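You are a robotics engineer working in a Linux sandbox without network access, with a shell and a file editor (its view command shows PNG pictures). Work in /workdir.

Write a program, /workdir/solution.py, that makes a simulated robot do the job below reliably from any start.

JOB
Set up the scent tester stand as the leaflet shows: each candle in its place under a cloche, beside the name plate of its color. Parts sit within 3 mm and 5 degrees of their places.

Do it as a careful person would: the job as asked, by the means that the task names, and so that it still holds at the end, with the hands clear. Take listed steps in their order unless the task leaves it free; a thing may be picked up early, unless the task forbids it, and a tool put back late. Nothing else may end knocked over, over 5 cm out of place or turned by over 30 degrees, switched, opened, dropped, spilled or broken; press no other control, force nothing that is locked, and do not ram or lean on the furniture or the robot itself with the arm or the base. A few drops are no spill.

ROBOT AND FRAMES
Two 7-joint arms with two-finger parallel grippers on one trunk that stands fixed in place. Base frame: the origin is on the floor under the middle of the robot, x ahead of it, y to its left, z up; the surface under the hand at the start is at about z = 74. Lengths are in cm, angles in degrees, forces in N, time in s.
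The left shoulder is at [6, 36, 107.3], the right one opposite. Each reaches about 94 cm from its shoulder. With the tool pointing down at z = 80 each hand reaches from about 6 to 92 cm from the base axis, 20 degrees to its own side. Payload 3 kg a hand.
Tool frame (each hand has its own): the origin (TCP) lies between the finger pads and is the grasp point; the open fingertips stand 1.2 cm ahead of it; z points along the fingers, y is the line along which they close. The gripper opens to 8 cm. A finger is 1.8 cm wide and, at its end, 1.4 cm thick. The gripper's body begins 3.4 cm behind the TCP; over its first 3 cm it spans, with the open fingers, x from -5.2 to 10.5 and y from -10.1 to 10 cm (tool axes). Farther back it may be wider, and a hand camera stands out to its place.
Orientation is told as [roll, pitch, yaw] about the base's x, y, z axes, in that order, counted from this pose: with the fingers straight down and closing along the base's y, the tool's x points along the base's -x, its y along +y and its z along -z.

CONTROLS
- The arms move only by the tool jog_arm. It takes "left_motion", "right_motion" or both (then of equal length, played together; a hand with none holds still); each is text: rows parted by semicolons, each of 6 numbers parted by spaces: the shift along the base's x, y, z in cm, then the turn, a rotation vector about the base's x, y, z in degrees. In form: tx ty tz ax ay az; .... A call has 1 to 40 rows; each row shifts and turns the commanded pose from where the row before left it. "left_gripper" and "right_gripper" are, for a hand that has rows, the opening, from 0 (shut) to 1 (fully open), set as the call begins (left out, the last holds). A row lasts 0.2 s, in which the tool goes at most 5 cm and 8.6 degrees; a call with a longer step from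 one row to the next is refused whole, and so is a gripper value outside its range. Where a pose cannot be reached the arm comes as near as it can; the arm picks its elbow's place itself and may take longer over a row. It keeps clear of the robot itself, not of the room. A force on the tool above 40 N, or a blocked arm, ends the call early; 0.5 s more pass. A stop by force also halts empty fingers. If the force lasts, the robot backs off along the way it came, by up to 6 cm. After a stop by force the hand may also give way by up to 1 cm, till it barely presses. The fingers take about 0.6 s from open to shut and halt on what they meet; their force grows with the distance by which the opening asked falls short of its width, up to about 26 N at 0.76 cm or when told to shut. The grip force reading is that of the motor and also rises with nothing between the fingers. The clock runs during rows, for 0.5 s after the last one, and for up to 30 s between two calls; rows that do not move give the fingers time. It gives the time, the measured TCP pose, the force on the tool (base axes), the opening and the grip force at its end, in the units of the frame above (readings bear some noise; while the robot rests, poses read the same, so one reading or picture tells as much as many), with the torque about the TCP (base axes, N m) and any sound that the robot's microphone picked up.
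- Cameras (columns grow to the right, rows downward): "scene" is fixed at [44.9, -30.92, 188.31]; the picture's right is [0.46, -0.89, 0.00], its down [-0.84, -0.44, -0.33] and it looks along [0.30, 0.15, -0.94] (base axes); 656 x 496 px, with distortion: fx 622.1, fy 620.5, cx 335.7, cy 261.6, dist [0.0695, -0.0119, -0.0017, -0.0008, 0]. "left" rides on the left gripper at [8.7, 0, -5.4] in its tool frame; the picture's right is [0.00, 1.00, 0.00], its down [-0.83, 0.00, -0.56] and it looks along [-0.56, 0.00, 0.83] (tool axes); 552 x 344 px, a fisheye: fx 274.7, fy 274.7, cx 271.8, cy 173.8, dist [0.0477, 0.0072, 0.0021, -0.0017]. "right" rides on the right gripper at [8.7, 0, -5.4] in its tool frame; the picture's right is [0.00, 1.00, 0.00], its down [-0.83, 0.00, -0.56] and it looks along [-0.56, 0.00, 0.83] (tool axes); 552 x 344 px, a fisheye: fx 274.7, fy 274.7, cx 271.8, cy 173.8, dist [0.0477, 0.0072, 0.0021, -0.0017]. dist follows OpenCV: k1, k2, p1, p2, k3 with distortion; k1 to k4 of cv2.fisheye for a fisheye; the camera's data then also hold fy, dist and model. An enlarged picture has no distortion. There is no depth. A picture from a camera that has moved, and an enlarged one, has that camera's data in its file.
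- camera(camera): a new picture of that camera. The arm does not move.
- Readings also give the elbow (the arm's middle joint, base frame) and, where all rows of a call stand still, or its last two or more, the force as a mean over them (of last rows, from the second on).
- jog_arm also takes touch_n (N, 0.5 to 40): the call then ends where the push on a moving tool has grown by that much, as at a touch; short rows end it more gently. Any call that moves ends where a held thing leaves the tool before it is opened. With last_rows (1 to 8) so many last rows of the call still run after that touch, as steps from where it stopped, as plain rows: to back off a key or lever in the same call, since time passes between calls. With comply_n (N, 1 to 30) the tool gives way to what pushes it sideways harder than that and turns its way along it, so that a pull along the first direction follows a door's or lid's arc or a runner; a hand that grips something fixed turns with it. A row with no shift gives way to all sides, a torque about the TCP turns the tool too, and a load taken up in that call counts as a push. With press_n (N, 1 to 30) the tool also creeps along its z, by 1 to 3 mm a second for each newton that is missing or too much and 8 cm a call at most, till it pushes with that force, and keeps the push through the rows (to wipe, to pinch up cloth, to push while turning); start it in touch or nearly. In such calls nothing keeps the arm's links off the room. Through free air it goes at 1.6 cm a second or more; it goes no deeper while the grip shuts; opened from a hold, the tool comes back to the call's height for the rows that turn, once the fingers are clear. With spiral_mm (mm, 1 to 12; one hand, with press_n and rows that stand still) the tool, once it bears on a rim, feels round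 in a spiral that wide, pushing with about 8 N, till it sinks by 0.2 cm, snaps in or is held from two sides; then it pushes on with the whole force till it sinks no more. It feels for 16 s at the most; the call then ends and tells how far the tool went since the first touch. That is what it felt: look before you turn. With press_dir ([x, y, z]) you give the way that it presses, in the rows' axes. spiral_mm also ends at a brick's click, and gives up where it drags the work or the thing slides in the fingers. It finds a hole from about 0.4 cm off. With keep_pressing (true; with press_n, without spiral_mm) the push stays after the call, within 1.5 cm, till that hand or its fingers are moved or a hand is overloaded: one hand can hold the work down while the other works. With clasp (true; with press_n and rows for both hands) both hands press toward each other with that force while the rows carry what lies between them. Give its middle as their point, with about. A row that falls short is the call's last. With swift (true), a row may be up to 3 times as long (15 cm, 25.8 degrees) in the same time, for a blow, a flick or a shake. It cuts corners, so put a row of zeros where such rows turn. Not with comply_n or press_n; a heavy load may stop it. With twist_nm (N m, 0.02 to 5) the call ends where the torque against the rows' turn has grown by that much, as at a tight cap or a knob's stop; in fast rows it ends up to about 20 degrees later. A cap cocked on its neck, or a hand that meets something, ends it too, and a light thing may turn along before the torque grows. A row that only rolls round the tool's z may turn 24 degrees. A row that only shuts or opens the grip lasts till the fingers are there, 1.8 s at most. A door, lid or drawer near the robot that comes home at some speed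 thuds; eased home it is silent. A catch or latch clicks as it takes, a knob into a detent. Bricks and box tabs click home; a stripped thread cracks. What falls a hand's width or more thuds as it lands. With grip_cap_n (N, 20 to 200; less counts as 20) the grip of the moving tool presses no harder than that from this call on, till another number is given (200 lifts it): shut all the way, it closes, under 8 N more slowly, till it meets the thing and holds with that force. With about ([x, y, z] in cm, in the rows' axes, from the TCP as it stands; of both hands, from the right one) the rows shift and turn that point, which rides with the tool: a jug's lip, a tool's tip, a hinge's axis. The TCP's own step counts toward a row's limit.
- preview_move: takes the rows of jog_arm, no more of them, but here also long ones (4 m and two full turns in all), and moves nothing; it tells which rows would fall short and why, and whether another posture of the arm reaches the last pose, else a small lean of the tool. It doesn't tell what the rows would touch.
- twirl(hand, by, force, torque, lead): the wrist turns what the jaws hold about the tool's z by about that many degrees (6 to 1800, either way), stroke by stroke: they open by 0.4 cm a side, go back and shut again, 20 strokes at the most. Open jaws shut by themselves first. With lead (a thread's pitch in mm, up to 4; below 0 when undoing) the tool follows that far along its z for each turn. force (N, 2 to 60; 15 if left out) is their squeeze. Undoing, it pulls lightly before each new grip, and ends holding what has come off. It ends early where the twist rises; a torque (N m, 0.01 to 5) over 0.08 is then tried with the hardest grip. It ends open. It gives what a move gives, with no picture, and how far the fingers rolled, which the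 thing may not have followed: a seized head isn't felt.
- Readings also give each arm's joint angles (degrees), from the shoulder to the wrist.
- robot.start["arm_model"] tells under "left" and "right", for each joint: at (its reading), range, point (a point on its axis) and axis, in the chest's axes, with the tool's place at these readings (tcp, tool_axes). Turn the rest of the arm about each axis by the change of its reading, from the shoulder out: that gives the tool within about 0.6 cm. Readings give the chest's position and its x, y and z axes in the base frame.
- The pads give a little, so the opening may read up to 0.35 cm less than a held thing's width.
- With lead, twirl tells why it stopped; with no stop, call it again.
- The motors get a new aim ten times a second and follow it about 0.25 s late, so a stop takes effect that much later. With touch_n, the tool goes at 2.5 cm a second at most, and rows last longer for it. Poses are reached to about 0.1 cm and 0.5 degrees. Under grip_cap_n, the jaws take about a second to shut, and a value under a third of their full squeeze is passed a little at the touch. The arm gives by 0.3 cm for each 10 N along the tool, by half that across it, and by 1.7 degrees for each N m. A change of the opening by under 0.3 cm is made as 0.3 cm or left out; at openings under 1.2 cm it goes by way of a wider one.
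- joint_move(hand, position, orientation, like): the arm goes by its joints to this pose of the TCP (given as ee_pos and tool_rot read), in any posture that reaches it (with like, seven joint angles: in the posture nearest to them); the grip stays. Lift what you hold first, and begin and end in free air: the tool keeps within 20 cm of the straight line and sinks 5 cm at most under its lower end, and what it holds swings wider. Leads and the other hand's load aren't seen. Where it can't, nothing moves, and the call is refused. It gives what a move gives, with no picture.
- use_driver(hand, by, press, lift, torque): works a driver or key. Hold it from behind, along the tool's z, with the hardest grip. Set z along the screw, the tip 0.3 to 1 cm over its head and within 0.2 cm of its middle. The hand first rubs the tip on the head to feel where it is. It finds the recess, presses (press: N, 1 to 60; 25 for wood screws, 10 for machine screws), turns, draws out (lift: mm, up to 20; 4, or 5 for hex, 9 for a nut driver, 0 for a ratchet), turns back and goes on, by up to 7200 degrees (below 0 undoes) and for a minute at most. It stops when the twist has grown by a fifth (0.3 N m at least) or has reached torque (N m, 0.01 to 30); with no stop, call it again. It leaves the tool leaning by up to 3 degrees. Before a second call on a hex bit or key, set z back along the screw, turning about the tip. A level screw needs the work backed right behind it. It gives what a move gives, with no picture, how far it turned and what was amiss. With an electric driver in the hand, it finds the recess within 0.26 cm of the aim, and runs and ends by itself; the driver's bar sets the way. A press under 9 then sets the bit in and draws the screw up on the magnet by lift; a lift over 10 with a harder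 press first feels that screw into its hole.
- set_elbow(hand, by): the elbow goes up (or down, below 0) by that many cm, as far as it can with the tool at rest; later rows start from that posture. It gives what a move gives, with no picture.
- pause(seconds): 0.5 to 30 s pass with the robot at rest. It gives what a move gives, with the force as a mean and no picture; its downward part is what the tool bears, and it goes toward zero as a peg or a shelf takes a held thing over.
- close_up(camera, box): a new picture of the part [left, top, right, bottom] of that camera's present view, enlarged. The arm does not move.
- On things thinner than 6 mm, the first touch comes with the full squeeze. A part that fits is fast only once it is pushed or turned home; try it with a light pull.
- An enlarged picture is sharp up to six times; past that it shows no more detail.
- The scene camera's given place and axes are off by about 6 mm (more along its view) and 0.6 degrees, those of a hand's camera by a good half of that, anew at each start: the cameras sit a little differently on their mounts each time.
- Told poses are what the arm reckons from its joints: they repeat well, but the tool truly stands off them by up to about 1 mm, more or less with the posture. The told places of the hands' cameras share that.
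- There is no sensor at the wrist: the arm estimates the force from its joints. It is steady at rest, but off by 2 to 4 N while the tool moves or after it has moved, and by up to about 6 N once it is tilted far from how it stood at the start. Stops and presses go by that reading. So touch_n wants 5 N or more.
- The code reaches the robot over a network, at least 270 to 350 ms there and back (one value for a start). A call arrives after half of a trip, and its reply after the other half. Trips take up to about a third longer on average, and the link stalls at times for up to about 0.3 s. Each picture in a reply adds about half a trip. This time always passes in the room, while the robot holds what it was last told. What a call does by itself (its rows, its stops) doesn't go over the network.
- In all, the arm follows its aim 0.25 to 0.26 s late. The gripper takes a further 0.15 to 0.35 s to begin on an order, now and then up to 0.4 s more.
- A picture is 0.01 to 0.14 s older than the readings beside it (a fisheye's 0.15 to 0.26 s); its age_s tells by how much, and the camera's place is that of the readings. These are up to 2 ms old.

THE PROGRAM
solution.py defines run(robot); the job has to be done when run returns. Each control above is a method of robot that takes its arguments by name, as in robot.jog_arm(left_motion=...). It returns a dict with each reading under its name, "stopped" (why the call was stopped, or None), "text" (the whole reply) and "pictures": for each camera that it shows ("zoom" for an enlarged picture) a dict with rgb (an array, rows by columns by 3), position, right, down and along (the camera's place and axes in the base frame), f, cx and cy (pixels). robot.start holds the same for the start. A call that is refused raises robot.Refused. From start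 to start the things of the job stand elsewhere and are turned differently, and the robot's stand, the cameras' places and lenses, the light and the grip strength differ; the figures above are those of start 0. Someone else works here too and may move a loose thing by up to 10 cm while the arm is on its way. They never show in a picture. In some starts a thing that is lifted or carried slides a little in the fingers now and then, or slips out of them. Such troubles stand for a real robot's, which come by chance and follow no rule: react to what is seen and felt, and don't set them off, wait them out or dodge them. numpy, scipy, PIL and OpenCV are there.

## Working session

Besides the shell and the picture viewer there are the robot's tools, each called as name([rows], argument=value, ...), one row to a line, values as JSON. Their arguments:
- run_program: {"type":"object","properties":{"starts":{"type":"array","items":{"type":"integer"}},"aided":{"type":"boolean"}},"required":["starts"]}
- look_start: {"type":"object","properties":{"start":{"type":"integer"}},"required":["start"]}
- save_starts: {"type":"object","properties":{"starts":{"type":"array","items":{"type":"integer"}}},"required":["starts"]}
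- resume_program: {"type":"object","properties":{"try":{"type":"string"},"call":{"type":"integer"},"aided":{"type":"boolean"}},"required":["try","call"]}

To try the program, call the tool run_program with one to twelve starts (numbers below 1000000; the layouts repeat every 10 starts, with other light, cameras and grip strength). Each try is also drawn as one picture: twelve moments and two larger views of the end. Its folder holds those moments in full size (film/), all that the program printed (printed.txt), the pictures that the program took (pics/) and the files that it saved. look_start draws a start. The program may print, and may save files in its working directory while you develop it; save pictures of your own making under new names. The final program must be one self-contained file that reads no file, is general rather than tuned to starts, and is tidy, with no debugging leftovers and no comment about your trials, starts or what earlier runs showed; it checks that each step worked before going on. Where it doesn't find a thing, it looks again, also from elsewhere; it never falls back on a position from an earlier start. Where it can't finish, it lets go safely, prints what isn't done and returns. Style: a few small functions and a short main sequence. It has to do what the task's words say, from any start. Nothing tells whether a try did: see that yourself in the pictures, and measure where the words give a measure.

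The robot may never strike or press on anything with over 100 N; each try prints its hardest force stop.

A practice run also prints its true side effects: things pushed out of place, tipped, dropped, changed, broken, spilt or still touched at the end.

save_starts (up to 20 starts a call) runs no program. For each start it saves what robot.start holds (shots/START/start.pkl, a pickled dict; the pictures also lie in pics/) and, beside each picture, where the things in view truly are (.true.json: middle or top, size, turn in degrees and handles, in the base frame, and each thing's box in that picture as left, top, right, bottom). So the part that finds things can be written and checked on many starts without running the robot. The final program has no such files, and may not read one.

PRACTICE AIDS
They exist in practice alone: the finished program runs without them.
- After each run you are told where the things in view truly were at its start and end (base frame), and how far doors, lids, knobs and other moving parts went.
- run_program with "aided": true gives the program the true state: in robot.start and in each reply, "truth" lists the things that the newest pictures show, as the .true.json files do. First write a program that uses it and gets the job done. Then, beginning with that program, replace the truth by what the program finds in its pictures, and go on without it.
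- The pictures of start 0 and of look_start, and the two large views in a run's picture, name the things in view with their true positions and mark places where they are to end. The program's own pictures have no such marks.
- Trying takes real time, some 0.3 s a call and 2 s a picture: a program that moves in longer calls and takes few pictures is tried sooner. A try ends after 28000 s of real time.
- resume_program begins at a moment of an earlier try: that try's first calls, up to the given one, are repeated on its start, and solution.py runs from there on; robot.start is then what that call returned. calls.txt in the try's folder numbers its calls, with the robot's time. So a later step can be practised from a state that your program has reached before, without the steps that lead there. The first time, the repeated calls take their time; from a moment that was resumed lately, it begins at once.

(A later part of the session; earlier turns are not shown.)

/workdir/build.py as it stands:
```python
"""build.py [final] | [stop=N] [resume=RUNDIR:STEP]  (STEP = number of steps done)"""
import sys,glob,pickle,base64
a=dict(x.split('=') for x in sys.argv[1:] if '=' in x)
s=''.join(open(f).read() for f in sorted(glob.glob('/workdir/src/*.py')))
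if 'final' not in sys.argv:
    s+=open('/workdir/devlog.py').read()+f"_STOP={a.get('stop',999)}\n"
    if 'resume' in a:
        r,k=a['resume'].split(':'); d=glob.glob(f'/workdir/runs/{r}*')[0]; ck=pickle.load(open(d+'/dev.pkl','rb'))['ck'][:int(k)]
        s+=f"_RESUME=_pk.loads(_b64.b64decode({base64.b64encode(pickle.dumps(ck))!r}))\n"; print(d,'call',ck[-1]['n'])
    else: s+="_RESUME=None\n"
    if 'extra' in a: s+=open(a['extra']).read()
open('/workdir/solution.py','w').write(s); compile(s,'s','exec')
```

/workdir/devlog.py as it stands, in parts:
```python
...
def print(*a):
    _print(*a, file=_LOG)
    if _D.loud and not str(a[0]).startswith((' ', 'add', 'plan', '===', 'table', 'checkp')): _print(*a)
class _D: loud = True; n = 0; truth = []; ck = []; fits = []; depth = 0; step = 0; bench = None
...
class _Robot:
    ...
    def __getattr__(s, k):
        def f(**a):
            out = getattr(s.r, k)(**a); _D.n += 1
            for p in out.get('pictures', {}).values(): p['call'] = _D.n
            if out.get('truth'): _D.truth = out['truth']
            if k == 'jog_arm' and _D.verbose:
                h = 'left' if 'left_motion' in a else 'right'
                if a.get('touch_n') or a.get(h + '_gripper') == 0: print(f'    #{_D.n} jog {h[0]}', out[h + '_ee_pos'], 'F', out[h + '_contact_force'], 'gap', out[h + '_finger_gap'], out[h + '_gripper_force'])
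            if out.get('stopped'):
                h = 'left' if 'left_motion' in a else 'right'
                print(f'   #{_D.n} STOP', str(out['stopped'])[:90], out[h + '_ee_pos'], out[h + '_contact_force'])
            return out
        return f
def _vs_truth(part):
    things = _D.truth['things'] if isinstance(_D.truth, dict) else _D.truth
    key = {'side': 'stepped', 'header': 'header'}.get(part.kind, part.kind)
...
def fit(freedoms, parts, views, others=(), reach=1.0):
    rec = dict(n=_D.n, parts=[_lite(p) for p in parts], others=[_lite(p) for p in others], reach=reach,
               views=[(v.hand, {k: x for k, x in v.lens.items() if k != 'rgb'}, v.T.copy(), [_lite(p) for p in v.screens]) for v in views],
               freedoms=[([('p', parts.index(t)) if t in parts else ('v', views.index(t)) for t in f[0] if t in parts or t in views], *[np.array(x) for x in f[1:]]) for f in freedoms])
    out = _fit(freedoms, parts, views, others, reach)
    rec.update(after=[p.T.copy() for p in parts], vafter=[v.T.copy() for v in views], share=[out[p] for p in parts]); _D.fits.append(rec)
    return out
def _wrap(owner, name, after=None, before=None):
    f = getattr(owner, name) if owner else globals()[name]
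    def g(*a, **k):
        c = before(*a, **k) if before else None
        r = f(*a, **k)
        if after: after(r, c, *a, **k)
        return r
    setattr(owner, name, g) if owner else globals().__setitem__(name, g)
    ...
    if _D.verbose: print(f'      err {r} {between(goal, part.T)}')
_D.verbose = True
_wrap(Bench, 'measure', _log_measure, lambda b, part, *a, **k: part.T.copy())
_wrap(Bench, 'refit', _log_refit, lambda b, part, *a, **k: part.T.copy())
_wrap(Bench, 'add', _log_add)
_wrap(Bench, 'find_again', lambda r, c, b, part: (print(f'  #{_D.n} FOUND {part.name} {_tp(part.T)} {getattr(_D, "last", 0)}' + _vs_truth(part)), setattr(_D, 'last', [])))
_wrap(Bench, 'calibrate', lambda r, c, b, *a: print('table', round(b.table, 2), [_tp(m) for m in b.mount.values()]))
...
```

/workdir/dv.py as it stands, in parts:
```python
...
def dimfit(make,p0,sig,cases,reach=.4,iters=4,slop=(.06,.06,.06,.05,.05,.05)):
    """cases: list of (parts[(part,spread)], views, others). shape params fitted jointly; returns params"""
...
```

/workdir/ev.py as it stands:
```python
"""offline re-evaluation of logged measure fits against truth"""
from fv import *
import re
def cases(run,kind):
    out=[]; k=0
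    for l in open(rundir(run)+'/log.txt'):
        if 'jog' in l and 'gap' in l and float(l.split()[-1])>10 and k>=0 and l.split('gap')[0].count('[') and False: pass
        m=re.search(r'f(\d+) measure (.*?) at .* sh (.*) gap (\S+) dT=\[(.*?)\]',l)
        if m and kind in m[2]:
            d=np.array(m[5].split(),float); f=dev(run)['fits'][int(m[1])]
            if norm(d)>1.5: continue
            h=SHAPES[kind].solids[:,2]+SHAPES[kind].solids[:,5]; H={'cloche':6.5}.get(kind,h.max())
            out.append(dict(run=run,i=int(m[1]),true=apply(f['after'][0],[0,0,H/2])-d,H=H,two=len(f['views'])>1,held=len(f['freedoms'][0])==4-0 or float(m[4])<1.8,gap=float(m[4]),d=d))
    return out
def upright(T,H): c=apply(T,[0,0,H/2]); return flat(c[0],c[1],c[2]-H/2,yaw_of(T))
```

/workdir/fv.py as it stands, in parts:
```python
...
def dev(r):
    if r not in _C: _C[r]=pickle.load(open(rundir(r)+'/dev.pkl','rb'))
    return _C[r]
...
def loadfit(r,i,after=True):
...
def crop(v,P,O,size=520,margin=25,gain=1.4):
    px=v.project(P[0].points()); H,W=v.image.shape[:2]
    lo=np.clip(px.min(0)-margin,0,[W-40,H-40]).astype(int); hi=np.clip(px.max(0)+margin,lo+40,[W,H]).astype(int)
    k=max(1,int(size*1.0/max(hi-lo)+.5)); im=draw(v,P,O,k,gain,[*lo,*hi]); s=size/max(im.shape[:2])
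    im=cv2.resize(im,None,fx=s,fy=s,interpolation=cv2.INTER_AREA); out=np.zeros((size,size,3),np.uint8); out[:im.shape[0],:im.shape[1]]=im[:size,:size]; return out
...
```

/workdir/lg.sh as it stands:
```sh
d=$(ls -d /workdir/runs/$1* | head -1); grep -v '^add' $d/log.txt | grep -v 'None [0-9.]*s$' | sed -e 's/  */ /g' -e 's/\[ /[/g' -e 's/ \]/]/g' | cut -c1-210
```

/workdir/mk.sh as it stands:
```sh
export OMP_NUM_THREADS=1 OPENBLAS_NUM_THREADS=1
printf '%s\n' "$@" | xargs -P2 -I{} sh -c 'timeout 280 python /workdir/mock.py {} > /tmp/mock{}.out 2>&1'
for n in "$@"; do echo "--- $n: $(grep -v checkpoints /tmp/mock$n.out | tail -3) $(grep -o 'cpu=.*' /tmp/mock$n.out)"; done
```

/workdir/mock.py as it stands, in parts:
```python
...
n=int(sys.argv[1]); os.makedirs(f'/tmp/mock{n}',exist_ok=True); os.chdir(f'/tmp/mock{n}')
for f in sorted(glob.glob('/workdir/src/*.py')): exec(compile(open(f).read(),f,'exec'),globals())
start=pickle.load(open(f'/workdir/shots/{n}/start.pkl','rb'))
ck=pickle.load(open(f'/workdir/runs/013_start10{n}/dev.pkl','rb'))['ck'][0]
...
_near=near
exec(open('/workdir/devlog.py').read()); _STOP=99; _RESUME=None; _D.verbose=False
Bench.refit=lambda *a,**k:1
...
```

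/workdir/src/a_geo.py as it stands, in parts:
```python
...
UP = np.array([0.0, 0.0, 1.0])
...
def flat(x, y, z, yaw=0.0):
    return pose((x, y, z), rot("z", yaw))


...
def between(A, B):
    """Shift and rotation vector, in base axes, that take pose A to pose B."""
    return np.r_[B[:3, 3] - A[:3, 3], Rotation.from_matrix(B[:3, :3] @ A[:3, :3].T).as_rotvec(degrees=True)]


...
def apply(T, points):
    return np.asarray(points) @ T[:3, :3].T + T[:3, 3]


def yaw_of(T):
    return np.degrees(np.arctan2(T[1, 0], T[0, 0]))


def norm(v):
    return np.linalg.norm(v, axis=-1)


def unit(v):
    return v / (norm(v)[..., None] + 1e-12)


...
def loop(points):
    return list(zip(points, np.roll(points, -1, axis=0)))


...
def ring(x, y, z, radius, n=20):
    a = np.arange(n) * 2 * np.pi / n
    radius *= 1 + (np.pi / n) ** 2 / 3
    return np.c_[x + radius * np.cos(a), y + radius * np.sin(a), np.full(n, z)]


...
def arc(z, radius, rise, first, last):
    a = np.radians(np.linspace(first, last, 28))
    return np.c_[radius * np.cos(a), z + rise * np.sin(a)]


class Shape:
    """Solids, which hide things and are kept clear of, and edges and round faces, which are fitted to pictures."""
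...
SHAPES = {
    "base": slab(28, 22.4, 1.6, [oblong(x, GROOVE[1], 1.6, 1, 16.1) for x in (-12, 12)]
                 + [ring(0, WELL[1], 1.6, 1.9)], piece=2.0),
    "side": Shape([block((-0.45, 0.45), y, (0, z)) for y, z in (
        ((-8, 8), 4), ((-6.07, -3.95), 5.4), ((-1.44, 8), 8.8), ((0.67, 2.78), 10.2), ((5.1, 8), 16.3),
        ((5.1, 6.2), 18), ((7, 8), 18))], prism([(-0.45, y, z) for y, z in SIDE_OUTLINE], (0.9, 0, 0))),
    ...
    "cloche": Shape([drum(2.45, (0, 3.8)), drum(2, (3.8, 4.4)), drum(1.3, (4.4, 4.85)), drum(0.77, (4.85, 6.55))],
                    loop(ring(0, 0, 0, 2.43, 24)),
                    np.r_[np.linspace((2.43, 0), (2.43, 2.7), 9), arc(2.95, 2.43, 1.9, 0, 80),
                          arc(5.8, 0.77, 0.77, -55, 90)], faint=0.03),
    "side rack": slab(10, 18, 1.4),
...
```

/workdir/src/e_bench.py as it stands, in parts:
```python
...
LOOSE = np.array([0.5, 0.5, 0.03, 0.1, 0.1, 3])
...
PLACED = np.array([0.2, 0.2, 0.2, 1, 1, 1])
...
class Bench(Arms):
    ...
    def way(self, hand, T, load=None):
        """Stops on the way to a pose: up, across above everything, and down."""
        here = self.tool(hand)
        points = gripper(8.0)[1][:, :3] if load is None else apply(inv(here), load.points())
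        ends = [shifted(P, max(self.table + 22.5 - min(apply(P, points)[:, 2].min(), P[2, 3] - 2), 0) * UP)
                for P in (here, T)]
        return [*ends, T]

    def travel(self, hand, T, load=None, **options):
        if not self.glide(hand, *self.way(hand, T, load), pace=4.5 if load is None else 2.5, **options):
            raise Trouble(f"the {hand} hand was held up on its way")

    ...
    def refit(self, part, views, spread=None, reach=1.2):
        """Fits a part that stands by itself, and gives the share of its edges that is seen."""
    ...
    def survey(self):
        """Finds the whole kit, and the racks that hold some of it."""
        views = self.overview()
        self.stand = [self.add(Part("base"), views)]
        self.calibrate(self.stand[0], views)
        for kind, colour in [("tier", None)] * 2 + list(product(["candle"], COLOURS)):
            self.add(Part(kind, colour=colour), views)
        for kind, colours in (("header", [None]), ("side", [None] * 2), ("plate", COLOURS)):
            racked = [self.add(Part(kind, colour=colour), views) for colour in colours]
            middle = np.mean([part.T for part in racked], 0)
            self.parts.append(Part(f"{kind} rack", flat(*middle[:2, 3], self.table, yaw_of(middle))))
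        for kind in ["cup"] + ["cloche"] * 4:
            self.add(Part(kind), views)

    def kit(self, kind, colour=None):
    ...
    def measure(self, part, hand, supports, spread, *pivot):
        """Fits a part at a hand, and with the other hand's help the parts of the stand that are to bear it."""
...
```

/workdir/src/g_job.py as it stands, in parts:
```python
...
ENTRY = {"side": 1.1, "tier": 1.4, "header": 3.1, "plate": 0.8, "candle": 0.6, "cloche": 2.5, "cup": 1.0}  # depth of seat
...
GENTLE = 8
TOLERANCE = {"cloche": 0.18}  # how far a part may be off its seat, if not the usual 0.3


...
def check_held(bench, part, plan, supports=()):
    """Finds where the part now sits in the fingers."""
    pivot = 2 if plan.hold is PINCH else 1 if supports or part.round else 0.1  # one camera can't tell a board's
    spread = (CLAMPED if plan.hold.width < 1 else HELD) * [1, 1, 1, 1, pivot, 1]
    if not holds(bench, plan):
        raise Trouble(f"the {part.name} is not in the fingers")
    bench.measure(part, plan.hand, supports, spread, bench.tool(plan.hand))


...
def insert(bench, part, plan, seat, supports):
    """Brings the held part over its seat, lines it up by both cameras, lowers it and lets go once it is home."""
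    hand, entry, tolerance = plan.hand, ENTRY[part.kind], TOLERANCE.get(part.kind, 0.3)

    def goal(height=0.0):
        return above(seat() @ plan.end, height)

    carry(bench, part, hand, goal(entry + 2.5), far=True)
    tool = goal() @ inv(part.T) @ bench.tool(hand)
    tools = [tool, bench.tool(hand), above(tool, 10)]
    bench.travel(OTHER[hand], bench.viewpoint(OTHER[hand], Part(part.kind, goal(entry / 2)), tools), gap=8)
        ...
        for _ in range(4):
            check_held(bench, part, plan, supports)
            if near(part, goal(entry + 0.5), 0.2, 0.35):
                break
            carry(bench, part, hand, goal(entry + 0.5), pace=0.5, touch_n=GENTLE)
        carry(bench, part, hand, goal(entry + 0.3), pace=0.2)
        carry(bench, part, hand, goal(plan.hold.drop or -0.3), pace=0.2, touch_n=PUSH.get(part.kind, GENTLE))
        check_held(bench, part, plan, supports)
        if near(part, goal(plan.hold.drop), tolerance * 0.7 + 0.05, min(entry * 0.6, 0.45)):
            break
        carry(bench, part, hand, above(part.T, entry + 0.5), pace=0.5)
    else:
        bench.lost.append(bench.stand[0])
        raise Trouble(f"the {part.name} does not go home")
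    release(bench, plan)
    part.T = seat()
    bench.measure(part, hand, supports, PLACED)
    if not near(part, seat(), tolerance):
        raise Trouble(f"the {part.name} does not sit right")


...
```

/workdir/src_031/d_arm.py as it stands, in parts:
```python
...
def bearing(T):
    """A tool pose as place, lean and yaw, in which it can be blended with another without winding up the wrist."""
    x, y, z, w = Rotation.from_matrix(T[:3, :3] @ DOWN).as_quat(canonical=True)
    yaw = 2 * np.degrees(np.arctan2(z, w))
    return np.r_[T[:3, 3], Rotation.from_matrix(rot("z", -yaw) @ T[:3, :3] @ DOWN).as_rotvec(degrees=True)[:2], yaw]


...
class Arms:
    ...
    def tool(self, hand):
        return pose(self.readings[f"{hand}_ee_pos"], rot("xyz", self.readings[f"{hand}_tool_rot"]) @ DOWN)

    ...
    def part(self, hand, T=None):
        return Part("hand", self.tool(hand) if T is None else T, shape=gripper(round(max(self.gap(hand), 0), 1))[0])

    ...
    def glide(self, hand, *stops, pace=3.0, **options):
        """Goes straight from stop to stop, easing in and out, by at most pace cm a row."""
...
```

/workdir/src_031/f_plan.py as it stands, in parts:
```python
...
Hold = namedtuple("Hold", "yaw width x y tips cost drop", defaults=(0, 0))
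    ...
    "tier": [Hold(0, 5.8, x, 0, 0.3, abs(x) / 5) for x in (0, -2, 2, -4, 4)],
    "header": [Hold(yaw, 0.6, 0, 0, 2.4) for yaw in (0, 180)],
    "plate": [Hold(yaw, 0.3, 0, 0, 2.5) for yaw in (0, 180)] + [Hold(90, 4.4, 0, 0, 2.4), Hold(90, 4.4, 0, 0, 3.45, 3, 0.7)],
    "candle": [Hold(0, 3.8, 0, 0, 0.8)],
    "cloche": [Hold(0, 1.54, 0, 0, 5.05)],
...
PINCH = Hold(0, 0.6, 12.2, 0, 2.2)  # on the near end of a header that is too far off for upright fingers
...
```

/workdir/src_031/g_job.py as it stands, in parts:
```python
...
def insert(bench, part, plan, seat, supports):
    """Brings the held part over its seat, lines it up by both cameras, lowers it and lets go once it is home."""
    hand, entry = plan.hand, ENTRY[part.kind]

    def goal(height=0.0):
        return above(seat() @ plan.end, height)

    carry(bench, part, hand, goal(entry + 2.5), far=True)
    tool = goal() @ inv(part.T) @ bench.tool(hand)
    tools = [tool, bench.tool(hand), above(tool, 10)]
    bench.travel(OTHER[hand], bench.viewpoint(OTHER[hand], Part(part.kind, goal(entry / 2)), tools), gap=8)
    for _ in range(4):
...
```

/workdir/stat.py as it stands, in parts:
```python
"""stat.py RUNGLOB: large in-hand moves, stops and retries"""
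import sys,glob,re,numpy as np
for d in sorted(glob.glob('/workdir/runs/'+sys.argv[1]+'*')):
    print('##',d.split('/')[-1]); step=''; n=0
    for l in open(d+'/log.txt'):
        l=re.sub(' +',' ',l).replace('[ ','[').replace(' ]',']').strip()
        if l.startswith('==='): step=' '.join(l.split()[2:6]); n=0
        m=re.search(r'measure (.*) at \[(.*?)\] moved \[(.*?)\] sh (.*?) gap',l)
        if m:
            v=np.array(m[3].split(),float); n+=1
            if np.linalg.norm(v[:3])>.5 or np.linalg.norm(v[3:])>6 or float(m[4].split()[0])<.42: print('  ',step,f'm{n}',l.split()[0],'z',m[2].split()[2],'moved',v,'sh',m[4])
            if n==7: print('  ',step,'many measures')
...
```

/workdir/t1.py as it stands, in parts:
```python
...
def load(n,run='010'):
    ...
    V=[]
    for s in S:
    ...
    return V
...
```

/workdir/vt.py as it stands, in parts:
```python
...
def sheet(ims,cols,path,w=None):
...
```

```bash
cd /workdir && cat > t8.py <<'EOF'
from ev import *
TI={'032_start201':[(63.9,-10),(70.6,-10)],'032_start204':[(64.2,-13.9),(70.9,-13.9)],'032_start207':[(63.9,-19.2),(70.6,-19.3)],'032_start208':[(64.2,-19),(70.8,-19.1)]}
C=[c for r in TI for c in cases(r,'cloche') if c['two']]
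base=SHAPES['cloche']
prof=np.r_[np.linspace((2.43, 0), (2.43, 2.7), 9), arc(2.95, 2.43, 1.9, 0, 80), arc(5.8, 0.77, 0.77, -55, 90)]
noring=Shape(base.solids,(),prof,faint=.03)
for name,shape,tilt in (('asis',base,None),('tilt0',base,0.0),('noring tilt0',noring,0.)):
    E={}
    for c in C:
        fr,P,V,O,reach=loadfit(c['run'],c['i'],False); P[0].shape=shape; held=c['gap']<1.8
        if tilt is not None:
            P[0].T=upright(P[0].T,6.5); s=fr[0][1].copy(); s[3:5]=tilt; fr[0]=(fr[0][0],s,*fr[0][2:])
        fit(fr,P,V,O,reach); tt=TI[c['run']][int(P[2].T[2,3]>81)]
        e=(apply(P[0].T,[0,0,3.25])-c['true'])[:2]-(P[2].T[:2,3]-tt)
        key='free' if not held else 'down' if P[0].T[2,3]-P[2].T[2,3]<2 else 'hover'
        E.setdefault(key,[]).append([*e,int(c['run'][-1])])
    for h in E: e=np.array(E[h]); print(name,h,len(e),'mean',e.mean(0)[:2],'sd',e.std(0)[:2],'p90 xy',np.percentile(norm(e[:,:2]),90).round(3),[e[e[:,2]==k,:2].mean(0).round(2).tolist() for k in (1,4,7,8)])
EOF
python t8.py;  for r in 207 208; do sh lg.sh 032_start$r | grep -B7 'sit right' | grep 'measure\|^ err' | cut -c1-170 | sed -e 's/dyaw=[^ ]* //'; done
```

```text
asis hover 42 mean [ 0.016 -0.038] sd [0.079 0.058] p90 xy 0.143 [[-0.02, -0.02], [0.04, -0.06], [0.04, -0.07], [0.01, -0.01]]
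asis down 21 mean [ 0.012 -0.027] sd [0.097 0.063] p90 xy 0.176 [[-0.08, -0.03], [0.04, -0.03], [0.06, -0.06], [0.04, 0.01]]
asis free 20 mean [ 0.084 -0.018] sd [0.036 0.035] p90 xy 0.132 [[0.05, -0.02], [0.08, -0.02], [0.11, -0.03], [0.1, 0.0]]
tilt0 hover 42 mean [ 0.034 -0.02 ] sd [0.058 0.055] p90 xy 0.124 [[0.01, 0.0], [0.05, -0.05], [0.06, -0.04], [0.02, -0.01]]
tilt0 down 21 mean [ 0.014 -0.02 ] sd [0.093 0.057] p90 xy 0.134 [[-0.06, -0.0], [0.05, -0.01], [0.05, -0.08], [0.04, 0.02]]
tilt0 free 20 mean [ 0.095 -0.029] sd [0.034 0.04 ] p90 xy 0.161 [[0.08, -0.02], [0.09, -0.01], [0.1, -0.05], [0.11, -0.02]]
noring tilt0 hover 42 mean [ 0.031 -0.014] sd [0.05  0.046] p90 xy 0.111 [[-0.0, -0.0], [0.04, -0.05], [0.06, -0.03], [0.03, 0.01]]
noring tilt0 down 21 mean [ 0.009 -0.02 ] sd [0.094 0.055] p90 xy 0.14 [[-0.07, -0.01], [0.04, -0.02], [0.05, -0.07], [0.03, 0.01]]
noring tilt0 free 20 mean [ 0.105 -0.014] sd [0.039 0.043] p90 xy 0.16 [[0.11, -0.01], [0.09, -0.01], [0.11, -0.03], [0.1, 0.01]]
 err True [-0.04 0. 0.05 0.36 -1.43 -0.14]
 #473 f173 measure cloche at [64.12 -10.84 79.72 0.04 1.36 29.31] moved [-0.02 -0.02 0.07 -0.88 1.37 -0.07] sh 0.83 0.67 0.66 gap 1.46 dT=[0.09 -0.01 -0.03] tilt
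 err True [0.02 -0.03 0.07 -0.8 1.63 0.12]
 #477 f174 measure cloche at [64.34 -10.85 79.57 1.81 -0.99 -90.88] moved [0.24 -0.04 -0.08 -1.19 -1.37 -0.06] sh 0.72 0.54 0.58 gap 2.36 dT=[0.14 0. -0.08] tilt
 err False [0.24 -0.02 -0.04 -1.19 -1.35 0.13]
 #501 f180 measure cloche at [64.11 -10.81 82.69 -0.18 -1.25 28.82] moved [0.01 -0.01 0.02 0.26 -0.83 -0.04] sh 0.78 0.50 0.76 gap 1.48 dT=[0.04 -0.03 -0.06] til
 err True [-0. 0.06 0.04 0.29 -0.74 -0.3]
 #505 f181 measure cloche at [64.08 -10.91 79.73 0.26 1.28 29.19] moved [-0.01 0.03 0.06 -0.51 1.81 -0.13] sh 0.81 0.68 0.70 gap 1.48 dT=[0.05 0.02 -0.02] tilt=1
 err True [-0.05 -0.04 0.06 -0.53 1.69 0.23]
 #509 f182 measure cloche at [64.35 -10.89 79.54 2.34 -0.99 -91.08] moved [0.22 -0.03 -0.13 -1.17 -1.88 -0.02] sh 0.72 0.61 0.59 gap 2.38 dT=[0.22 0.07 -0.12] ti
 err False [0.21 -0.05 -0.11 -1.1 -1.86 0.13]
 err True [0.08 -0.05 -0.01 -0.48 0.7 0.09]
 #584 f202 measure cloche at [70.92 -10.99 84.44 -0.57 0.76 -1.29] moved [-0.14 -0.07 -0.03 -0.71 1.39 -0.1] sh 0.80 0.61 0.73 gap 1.42 dT=[0.47 -0.05 -0.11] til
 err True [-0.03 -0.04 -0.04 -0.59 1.11 -0.05]
 #588 f203 measure cloche at [70.83 -10.94 84.24 -1.73 0.17 -91.24] moved [-0.12 0.01 -0.24 0.18 2.07 0.01] sh 0.67 0.64 0.71 gap 2.32 dT=[0.33 -0.05 -0.21] tilt
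 err False [-0.11 0.03 -0.23 0.26 2.06 0.06]
 err True [-0.05 -0.16 0.15 1.56 -2.96 0.1]
 #455 f158 measure cloche at [64.34 -10.71 79.8 -0.17 1.99 29.17] moved [0.03 0.02 0.05 -0.94 1.67 -0.04] sh 0.79 0.64 0.67 gap 1.47 dT=[0.03 -0.05 0.04] tilt=2
 err True [0.05 0.03 0.11 -1.08 1.95 -0.33]
 #459 f159 measure cloche at [64.47 -10.72 79.67 0.98 -0.82 -90.5] moved [0.19 0.02 -0.02 -0.79 -0.68 0.01] sh 0.76 0.57 0.57 gap 2.34 dT=[0.12 -0.08 0.02] tilt=
 err False [0.19 0.03 -0.02 -0.75 -0.66 0.22]
 #540 f182 measure cloche at [71.07 -10.96 87.46 -0.09 -0.35 -0.59] moved [-0.01 0. -0.06 0.15 0.28 -0.03] sh 0.76 0.20 0.78 gap 1.44 dT=[0.15 -0.06 0.01] tilt=2
 err True [0.02 -0.01 -0.01 -0.14 0.02 0.11]
 #544 f183 measure cloche at [71.12 -11.02 84.55 -0.58 0.06 -0.57] moved [-0.05 -0.04 -0.01 -0.59 0.62 0.01] sh 0.79 0.39 0.75 gap 1.44 dT=[0.23 -0.09 0.] tilt=1
 err True [0.07 -0.08 0.09 -0.62 0.49 0.09]
 #548 f184 measure cloche at [71.15 -11.08 84.46 0.45 -0.64 -90.65] moved [0.1 -0.14 -0. -0.68 -0.02 0.02] sh 0.67 0.36 0.71 gap 2.34 dT=[0.23 -0.14 0.01] tilt=0
 err False [0.13 -0.12 0.01 -0.63 -0.01 0.07]
```

```bash
cd /workdir && sed -n 60,80p dv.py && cat > t9.py <<'EOF'
from ev import *
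TI={'032_start201':[(63.9,-10),(70.6,-10)],'032_start204':[(64.2,-13.9),(70.9,-13.9)],'032_start207':[(63.9,-19.2),(70.6,-19.3)],'032_start208':[(64.2,-19),(70.8,-19.1)]}
C=[c for r in TI for c in cases(r,'cloche') if c['two'] and c['gap']>1.8]
ims=[]
for c in C[::3][:6]:
    fr,P,V,O,reach=loadfit(c['run'],c['i'],True); tt=TI[c['run']][int(P[2].T[2,3]>81)]
    xy=c['true'][:2]-tt+P[2].T[:2,3]; T=flat(*xy,P[2].T[2,3]+1.2); P[0].T=T
    for v in V:
        d=v.T[:3,3]-apply(T,[0,0,3]); U=unit(np.cross(UP,d)); W=unit(np.cross(d,U))
        ims.append(crop(v,P[:1],O,size=340,margin=12))
vt.sheet(ims,4,'tmp/a.png')
EOF
python t9.py
```

```text
                    rows.append((J,o,s))
                upd.append((v,at,np.array(slop))); at+=6
        step,sup=best_step(*map(np.concatenate,zip(*rows)),np.zeros(cols),reach,1)
        p+=step[:len(p)]*sig
        for t,k,sp in upd:
            if it==iters-1 or isinstance(t,Part): t.T=t.T@twist(step[k:k+6]*sp)
        print(p,round(sup.mean(),2))
    return p
```

View /workdir/tmp/a.png

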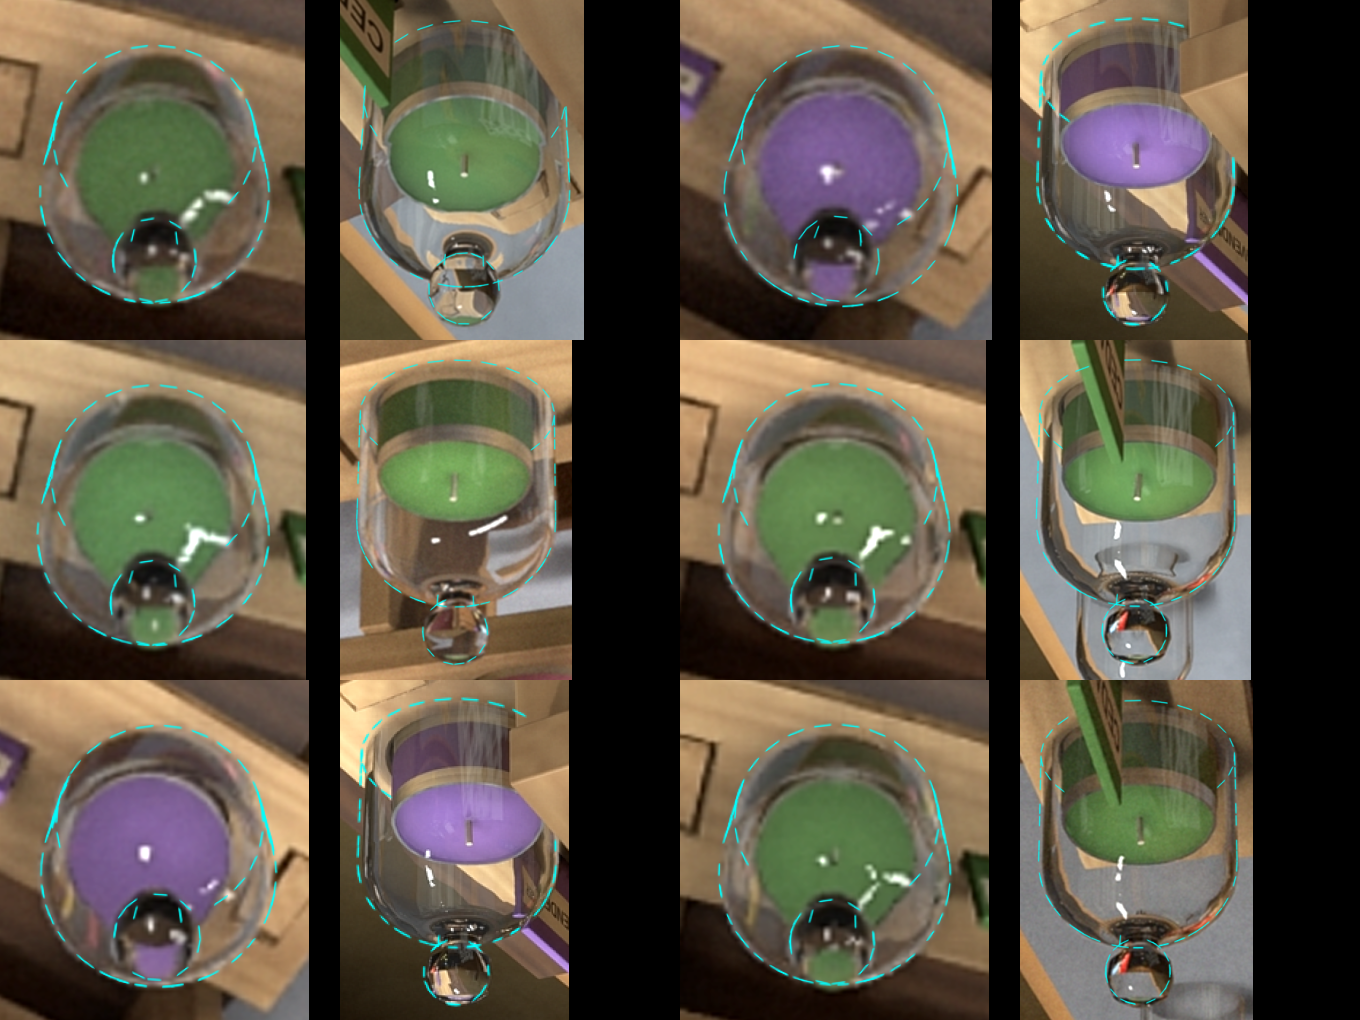

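```bash
cd /workdir && cat > t9.py <<'EOF'
from ev import *
TI={'032_start201':[(63.9,-10),(70.6,-10)],'032_start204':[(64.2,-13.9),(70.9,-13.9)],'032_start207':[(63.9,-19.2),(70.6,-19.3)],'032_start208':[(64.2,-19),(70.8,-19.1)]}
C=[c for r in TI for c in cases(r,'cloche') if c['two']]
base=SHAPES['cloche']
def make(p): return Shape(base.solids,loop(ring(0,0,p[6],p[0],24)),np.r_[np.linspace((p[1], 0), (p[1], 2.7), 9), arc(p[2], p[1], p[3], 0, 80), arc(p[4], p[5], p[5], -55, 90)],faint=.03)
cs=[]
for c in C:
    if c['gap']<1.8: continue
    fr,P,V,O,reach=loadfit(c['run'],c['i'],True); tt=TI[c['run']][int(P[2].T[2,3]>81)]
    xy=c['true'][:2]-tt+P[2].T[:2,3]; P[0].T=flat(*xy,P[2].T[2,3]+1.2); cs.append(([(P[0],(.01,.01,.01,0,0,0))],V,O+P[1:]))
p=dimfit(make,[2.43,2.43,2.95,1.9,5.8,.77,.05],np.array([.1,.1,.2,.2,.1,.05,.001]),cs,reach=.3,slop=(.001,)*6)
for name,shape in (('new',make(p)),):
    E={}
    for c in C:
        fr,P,V,O,reach=loadfit(c['run'],c['i'],False); P[0].shape=shape; held=c['gap']<1.8
        P[0].T=upright(P[0].T,6.5); s=fr[0][1].copy(); s[3:5]=.3; fr[0]=(fr[0][0],s,*fr[0][2:])
        sh=fit(fr,P,V,O,reach); tt=TI[c['run']][int(P[2].T[2,3]>81)]
        e=(apply(P[0].T,[0,0,3.25])-c['true'])[:2]-(P[2].T[:2,3]-tt)
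        key='free' if not held else 'down' if P[0].T[2,3]-P[2].T[2,3]<2 else 'hover'
        E.setdefault(key,[]).append([*e,int(c['run'][-1]),sh[P[0]],(apply(P[0].T,[0,0,3.25])-c['true'])[2]])
    for h in E: e=np.array(E[h]); print(name,h,len(e),'mean',e.mean(0)[[0,1,4,3]],'sd',e.std(0)[[0,1,4]],'p90 xy',np.percentile(norm(e[:,:2]),90).round(3),[e[e[:,2]==k,:2].mean(0).round(2).tolist() for k in (1,4,7,8)])
EOF
python t9.py
```

```text
[2.325 2.375 3.258 1.467 5.852 0.752 0.05 ] 0.62
[2.275 2.38  3.208 1.533 5.88  0.757 0.05 ] 0.65
[2.264 2.392 3.144 1.625 5.883 0.755 0.05 ] 0.67
[2.259 2.398 3.123 1.649 5.873 0.76  0.049] 0.68
new hover 42 mean [-0.019 -0.033 -0.055  0.75 ] sd [0.05  0.055 0.063] p90 xy 0.112 [[-0.03, -0.02], [-0.04, -0.06], [-0.0, -0.04], [-0.02, -0.01]]
new down 21 mean [-0.034 -0.039 -0.201  0.747] sd [0.111 0.057 0.101] p90 xy 0.2 [[-0.13, -0.03], [-0.02, -0.03], [0.02, -0.09], [0.0, -0.0]]
new free 20 mean [ 0.068 -0.028 -0.008  0.673] sd [0.039 0.052 0.089] p90 xy 0.137 [[0.03, -0.05], [0.06, -0.03], [0.09, -0.04], [0.08, 0.01]]
```

```bash
cd /workdir && cat > mv.py <<'EOF'
"""mv.py RUN: things whose surveyed place differs from the layout's start"""
from fv import *
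for d in sorted(glob.glob('/workdir/runs/'+sys.argv[1]+'*')):
    n=int(d.split('start')[-1]); ck=pickle.load(open(d+'/dev.pkl','rb'))['ck']
    if not ck: continue
    ref=pickle.load(open(f'/workdir/runs/013_start10{n%10}/dev.pkl','rb'))['ck'][0]['parts']
    out=[]
    for k,c,T in ck[0]['parts']:
        e=min(norm(T[:2,3]-R[:2,3]) for kk,cc,R in ref if (kk,cc)==(k,c))
        if e>.8: out.append((k,c,T[:2,3].round(1),round(e,1)))
    print(d.split('/')[-1],out)
EOF
python mv.py 032; python mv.py 029
python - <<'EOF'
import sys
def sub(f,a,b):
    s=open(f).read(); assert s.count(a)==1,(f,a,s.count(a)); open(f,'w').write(s.replace(a,b))
A,C,D,E,F,G=['/workdir/src/'+x+'.py' for x in ('a_geo','c_search','d_arm','e_bench','f_plan','g_job')]
sub(A,'''                    loop(ring(0, 0, 0, 2.43, 24)),
                    np.r_[np.linspace((2.43, 0), (2.43, 2.7), 9), arc(2.95, 2.43, 1.9, 0, 80),
                          arc(5.8, 0.77, 0.77, -55, 90)], faint=0.03),''','''                    loop(ring(0, 0, 0, 2.3, 24)),
                    np.r_[np.linspace((2.41, 0), (2.41, 2.8), 9), arc(3.08, 2.41, 1.72, 0, 80),
                          arc(5.85, 0.76, 0.76, -55, 90)], faint=0.03),''')
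sub(F,'''    "header": [Hold(yaw, 0.6, 0, 0, 2.4) for yaw in (0, 180)],
    "plate": [Hold(yaw, 0.3, 0, 0, 2.5) for yaw in (0, 180)] + [Hold(90, 4.4, 0, 0, 2.4), Hold(90, 4.4, 0, 0, 3.45, 3, 0.7)],
''','''    "header": [Hold(yaw, 0.6, 0, 0, tips, tips) for yaw in (0, 180) for tips in (1, 2.4)],
    "plate": [Hold(yaw, width, 0, 0, tips, 1.5 * tips) for yaw, width in ((0, 0.3), (180, 0.3), (90, 4.4))
              for tips in (1.1, 1.8, 2.5)] + [Hold(90, 4.4, 0, 0, 3.45, 7, 0.7)],
''')
sub(G,'pivot = 2 if plan.hold is PINCH else 1 if supports or part.round else 0.1  # one camera can\'t tell a board\'s',
      'pivot = 2 if plan.hold is PINCH else 1 if supports and not part.round else 0.15  # else it is hard to see')
sub(G,'TOLERANCE = {"cloche": 0.18}  # how far a part may be off its seat, if not the usual 0.3\n','')
sub(G,'hand, entry, tolerance = plan.hand, ENTRY[part.kind], TOLERANCE.get(part.kind, 0.3)','hand, entry = plan.hand, ENTRY[part.kind]\n    tolerance = 0.25 if part.kind == "cloche" else 0.3  # all else is located by its seat')
sub(G,'tolerance * 0.7 + 0.05','tolerance - 0.05')
sub(G,'bench.measure(part, hand, supports, PLACED)','bench.measure(part, hand, supports, LOOSE if part.kind == "cloche" else PLACED)')
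sub(E,'''        if not self.glide(hand, *self.way(hand, T, load), pace=4.5 if load is None else 2.5, **options):
            raise''','''        if not self.glide(hand, *self.way(hand, T, load), pace=4.5 if load is None else 2.5, **options) and (
                self.readings["stopped"] or not self.glide(hand, T) and norm(between(self.tool(hand), T)[:3]) > 2):
            raise''')
s=open('/workdir/devlog.py').read()
s=s.replace("_D.verbose = True\n","""_D.verbose = True
def _log_follow(r, c, b, hand, poses, *a, **k):
    if not r and not b.readings['stopped']: print(f'   #{_D.n} MISS {hand} {between(b.tool(hand), poses[-1])} to {bearing(poses[-1])} q {b.readings[hand + "_joint angles"]}', repr(b.readings.get('text', ''))[:300])
_wrap(Arms, 'follow', _log_follow)
""")
s=s.replace("out[h + '_ee_pos'], out[h + '_contact_force'])\n            return out","out[h + '_ee_pos'], out[h + '_contact_force'])\n            snd = [l for l in out.get('text', '').split('\\n') if 'sound' in l.lower() or 'heard' in l.lower()]\n            if snd: print(f'   #{_D.n} SOUND', snd)\n            return out")
open('/workdir/devlog.py','w').write(s)
EOF
sh mk.sh 0 1 2 3 4 5 6 7 8 9; for n in 0 7; do grep '^plan.*\(plate\|header\)\|!' /tmp/mock$n/log.txt | sed -e 's/  */ /g' | cut -c1-120; done
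```

```text
032_start201 [('plate', 'yellow', array([79.7, 17.7]), np.float64(0.9))]
032_start204 [('plate', 'yellow', array([79., 12.]), np.float64(1.0))]
032_start207 []
032_start208 []
029_start100 []
--- 0: The stand is set up. 
--- 1: The stand is set up. 
--- 2: The stand is set up. 
--- 3: The stand is set up. 
--- 4: The stand is set up. 
--- 5: The stand is set up. 
--- 6: The stand is set up. 
--- 7: The stand is set up. 
--- 8: The stand is set up. 
--- 9: The stand is set up. 
 !near right (np.float64(-0.3999621217046098), 'base', array([ 62.5, -13.4, 76.2]))
plan header ->[ 57.3 -13.91 75.39] right cost 3.32 (0.0, 0.6, 12.2, 0.0, 2.2, 0.0, 0.0) tool0 [ 90.96 -26.05 77.78 21. 0
plan header ->[ 75.6 -13.91 89.19] right cost 2.92 (180.0, 0.6, 0.0, 0.0, 1.0, 1.0, 0.0) tool0 [ 57.3 -13.91 77.59 0. 0.
plan green plate ->[ 64. -16.71 78.69] left cost 5.19 (90.0, 4.4, 0.0, 0.0, 1.1, 1.65, 0.0) tool0 [ 84.29 5.25 76.91 -0.
plan purple plate ->[ 64. -11.11 78.69] left cost 4.59 (0.0, 0.3, 0.0, 0.0, 1.8, 2.7, 0.0) tool0 [ 79.54 5.68 77.53 0. -
plan pink plate ->[ 70.72 -16.71 83.49] left cost 4.33 (90.0, 4.4, 0.0, 0.0, 1.1, 1.65, 0.0) tool0 [ 84.7 12.23 76.91 -0
plan yellow plate ->[ 70.72 -11.11 83.49] left cost 9.34 (90.0, 4.4, 0.0, 0.0, 3.45, 7.0, 0.7) tool0 [ 79.57 12.41 79.18
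 !near right (np.float64(-0.4000345781982361), 'base', array([ 65.3, -19.1, 76.3]))
plan header ->[ 57.3 -19.05 75.49] right cost 2.69 (0.0, 0.6, 12.2, 0.0, 2.2, 0.0, 0.0) tool0 [ 90.94 -31.26 77.88 19. 0
plan header ->[ 75.6 -19.05 89.29] right cost 2.95 (180.0, 0.6, 0.0, 0.0, 1.0, 1.0, 0.0) tool0 [ 57.3 -19.05 77.69 0. 0.
plan green plate ->[ 64. -21.85 78.79] left cost 6.86 (90.0, 4.4, 0.0, 0.0, 1.8, 2.7, 0.0) tool0 [ 84.3 0.24 77.76 0. -2
plan purple plate ->[ 64. -16.25 78.79] left cost 5.11 (0.0, 0.3, 0.0, 0.0, 1.8, 2.7, 0.0) tool0 [ 79.42 0.59 77.71 0. -
plan pink plate ->[ 70.72 -21.85 83.59] left cost 5.97 (90.0, 4.4, 0.0, 0.0, 1.1, 1.65, 0.0) tool0 [ 84.61 7.24 77.09 0.
plan yellow plate ->[ 70.72 -16.25 83.59] left cost 9.70 (90.0, 4.4, 0.0, 0.0, 3.45, 7.0, 0.7) tool0 [ 79.03 6.97 79.36 
```

```bash
cd /workdir && python - <<'EOF'
def sub(f,a,b):
    s=open(f).read(); assert s.count(a)==1,(f,a,s.count(a)); open(f,'w').write(s.replace(a,b))
sub('/workdir/src/e_bench.py','''self.table, yaw_of(middle))))
''','''self.table, yaw_of(middle))))
            for part in racked:
                self.refit(part, views)
''')
EOF
python build.py
```

```text
(no output)
```

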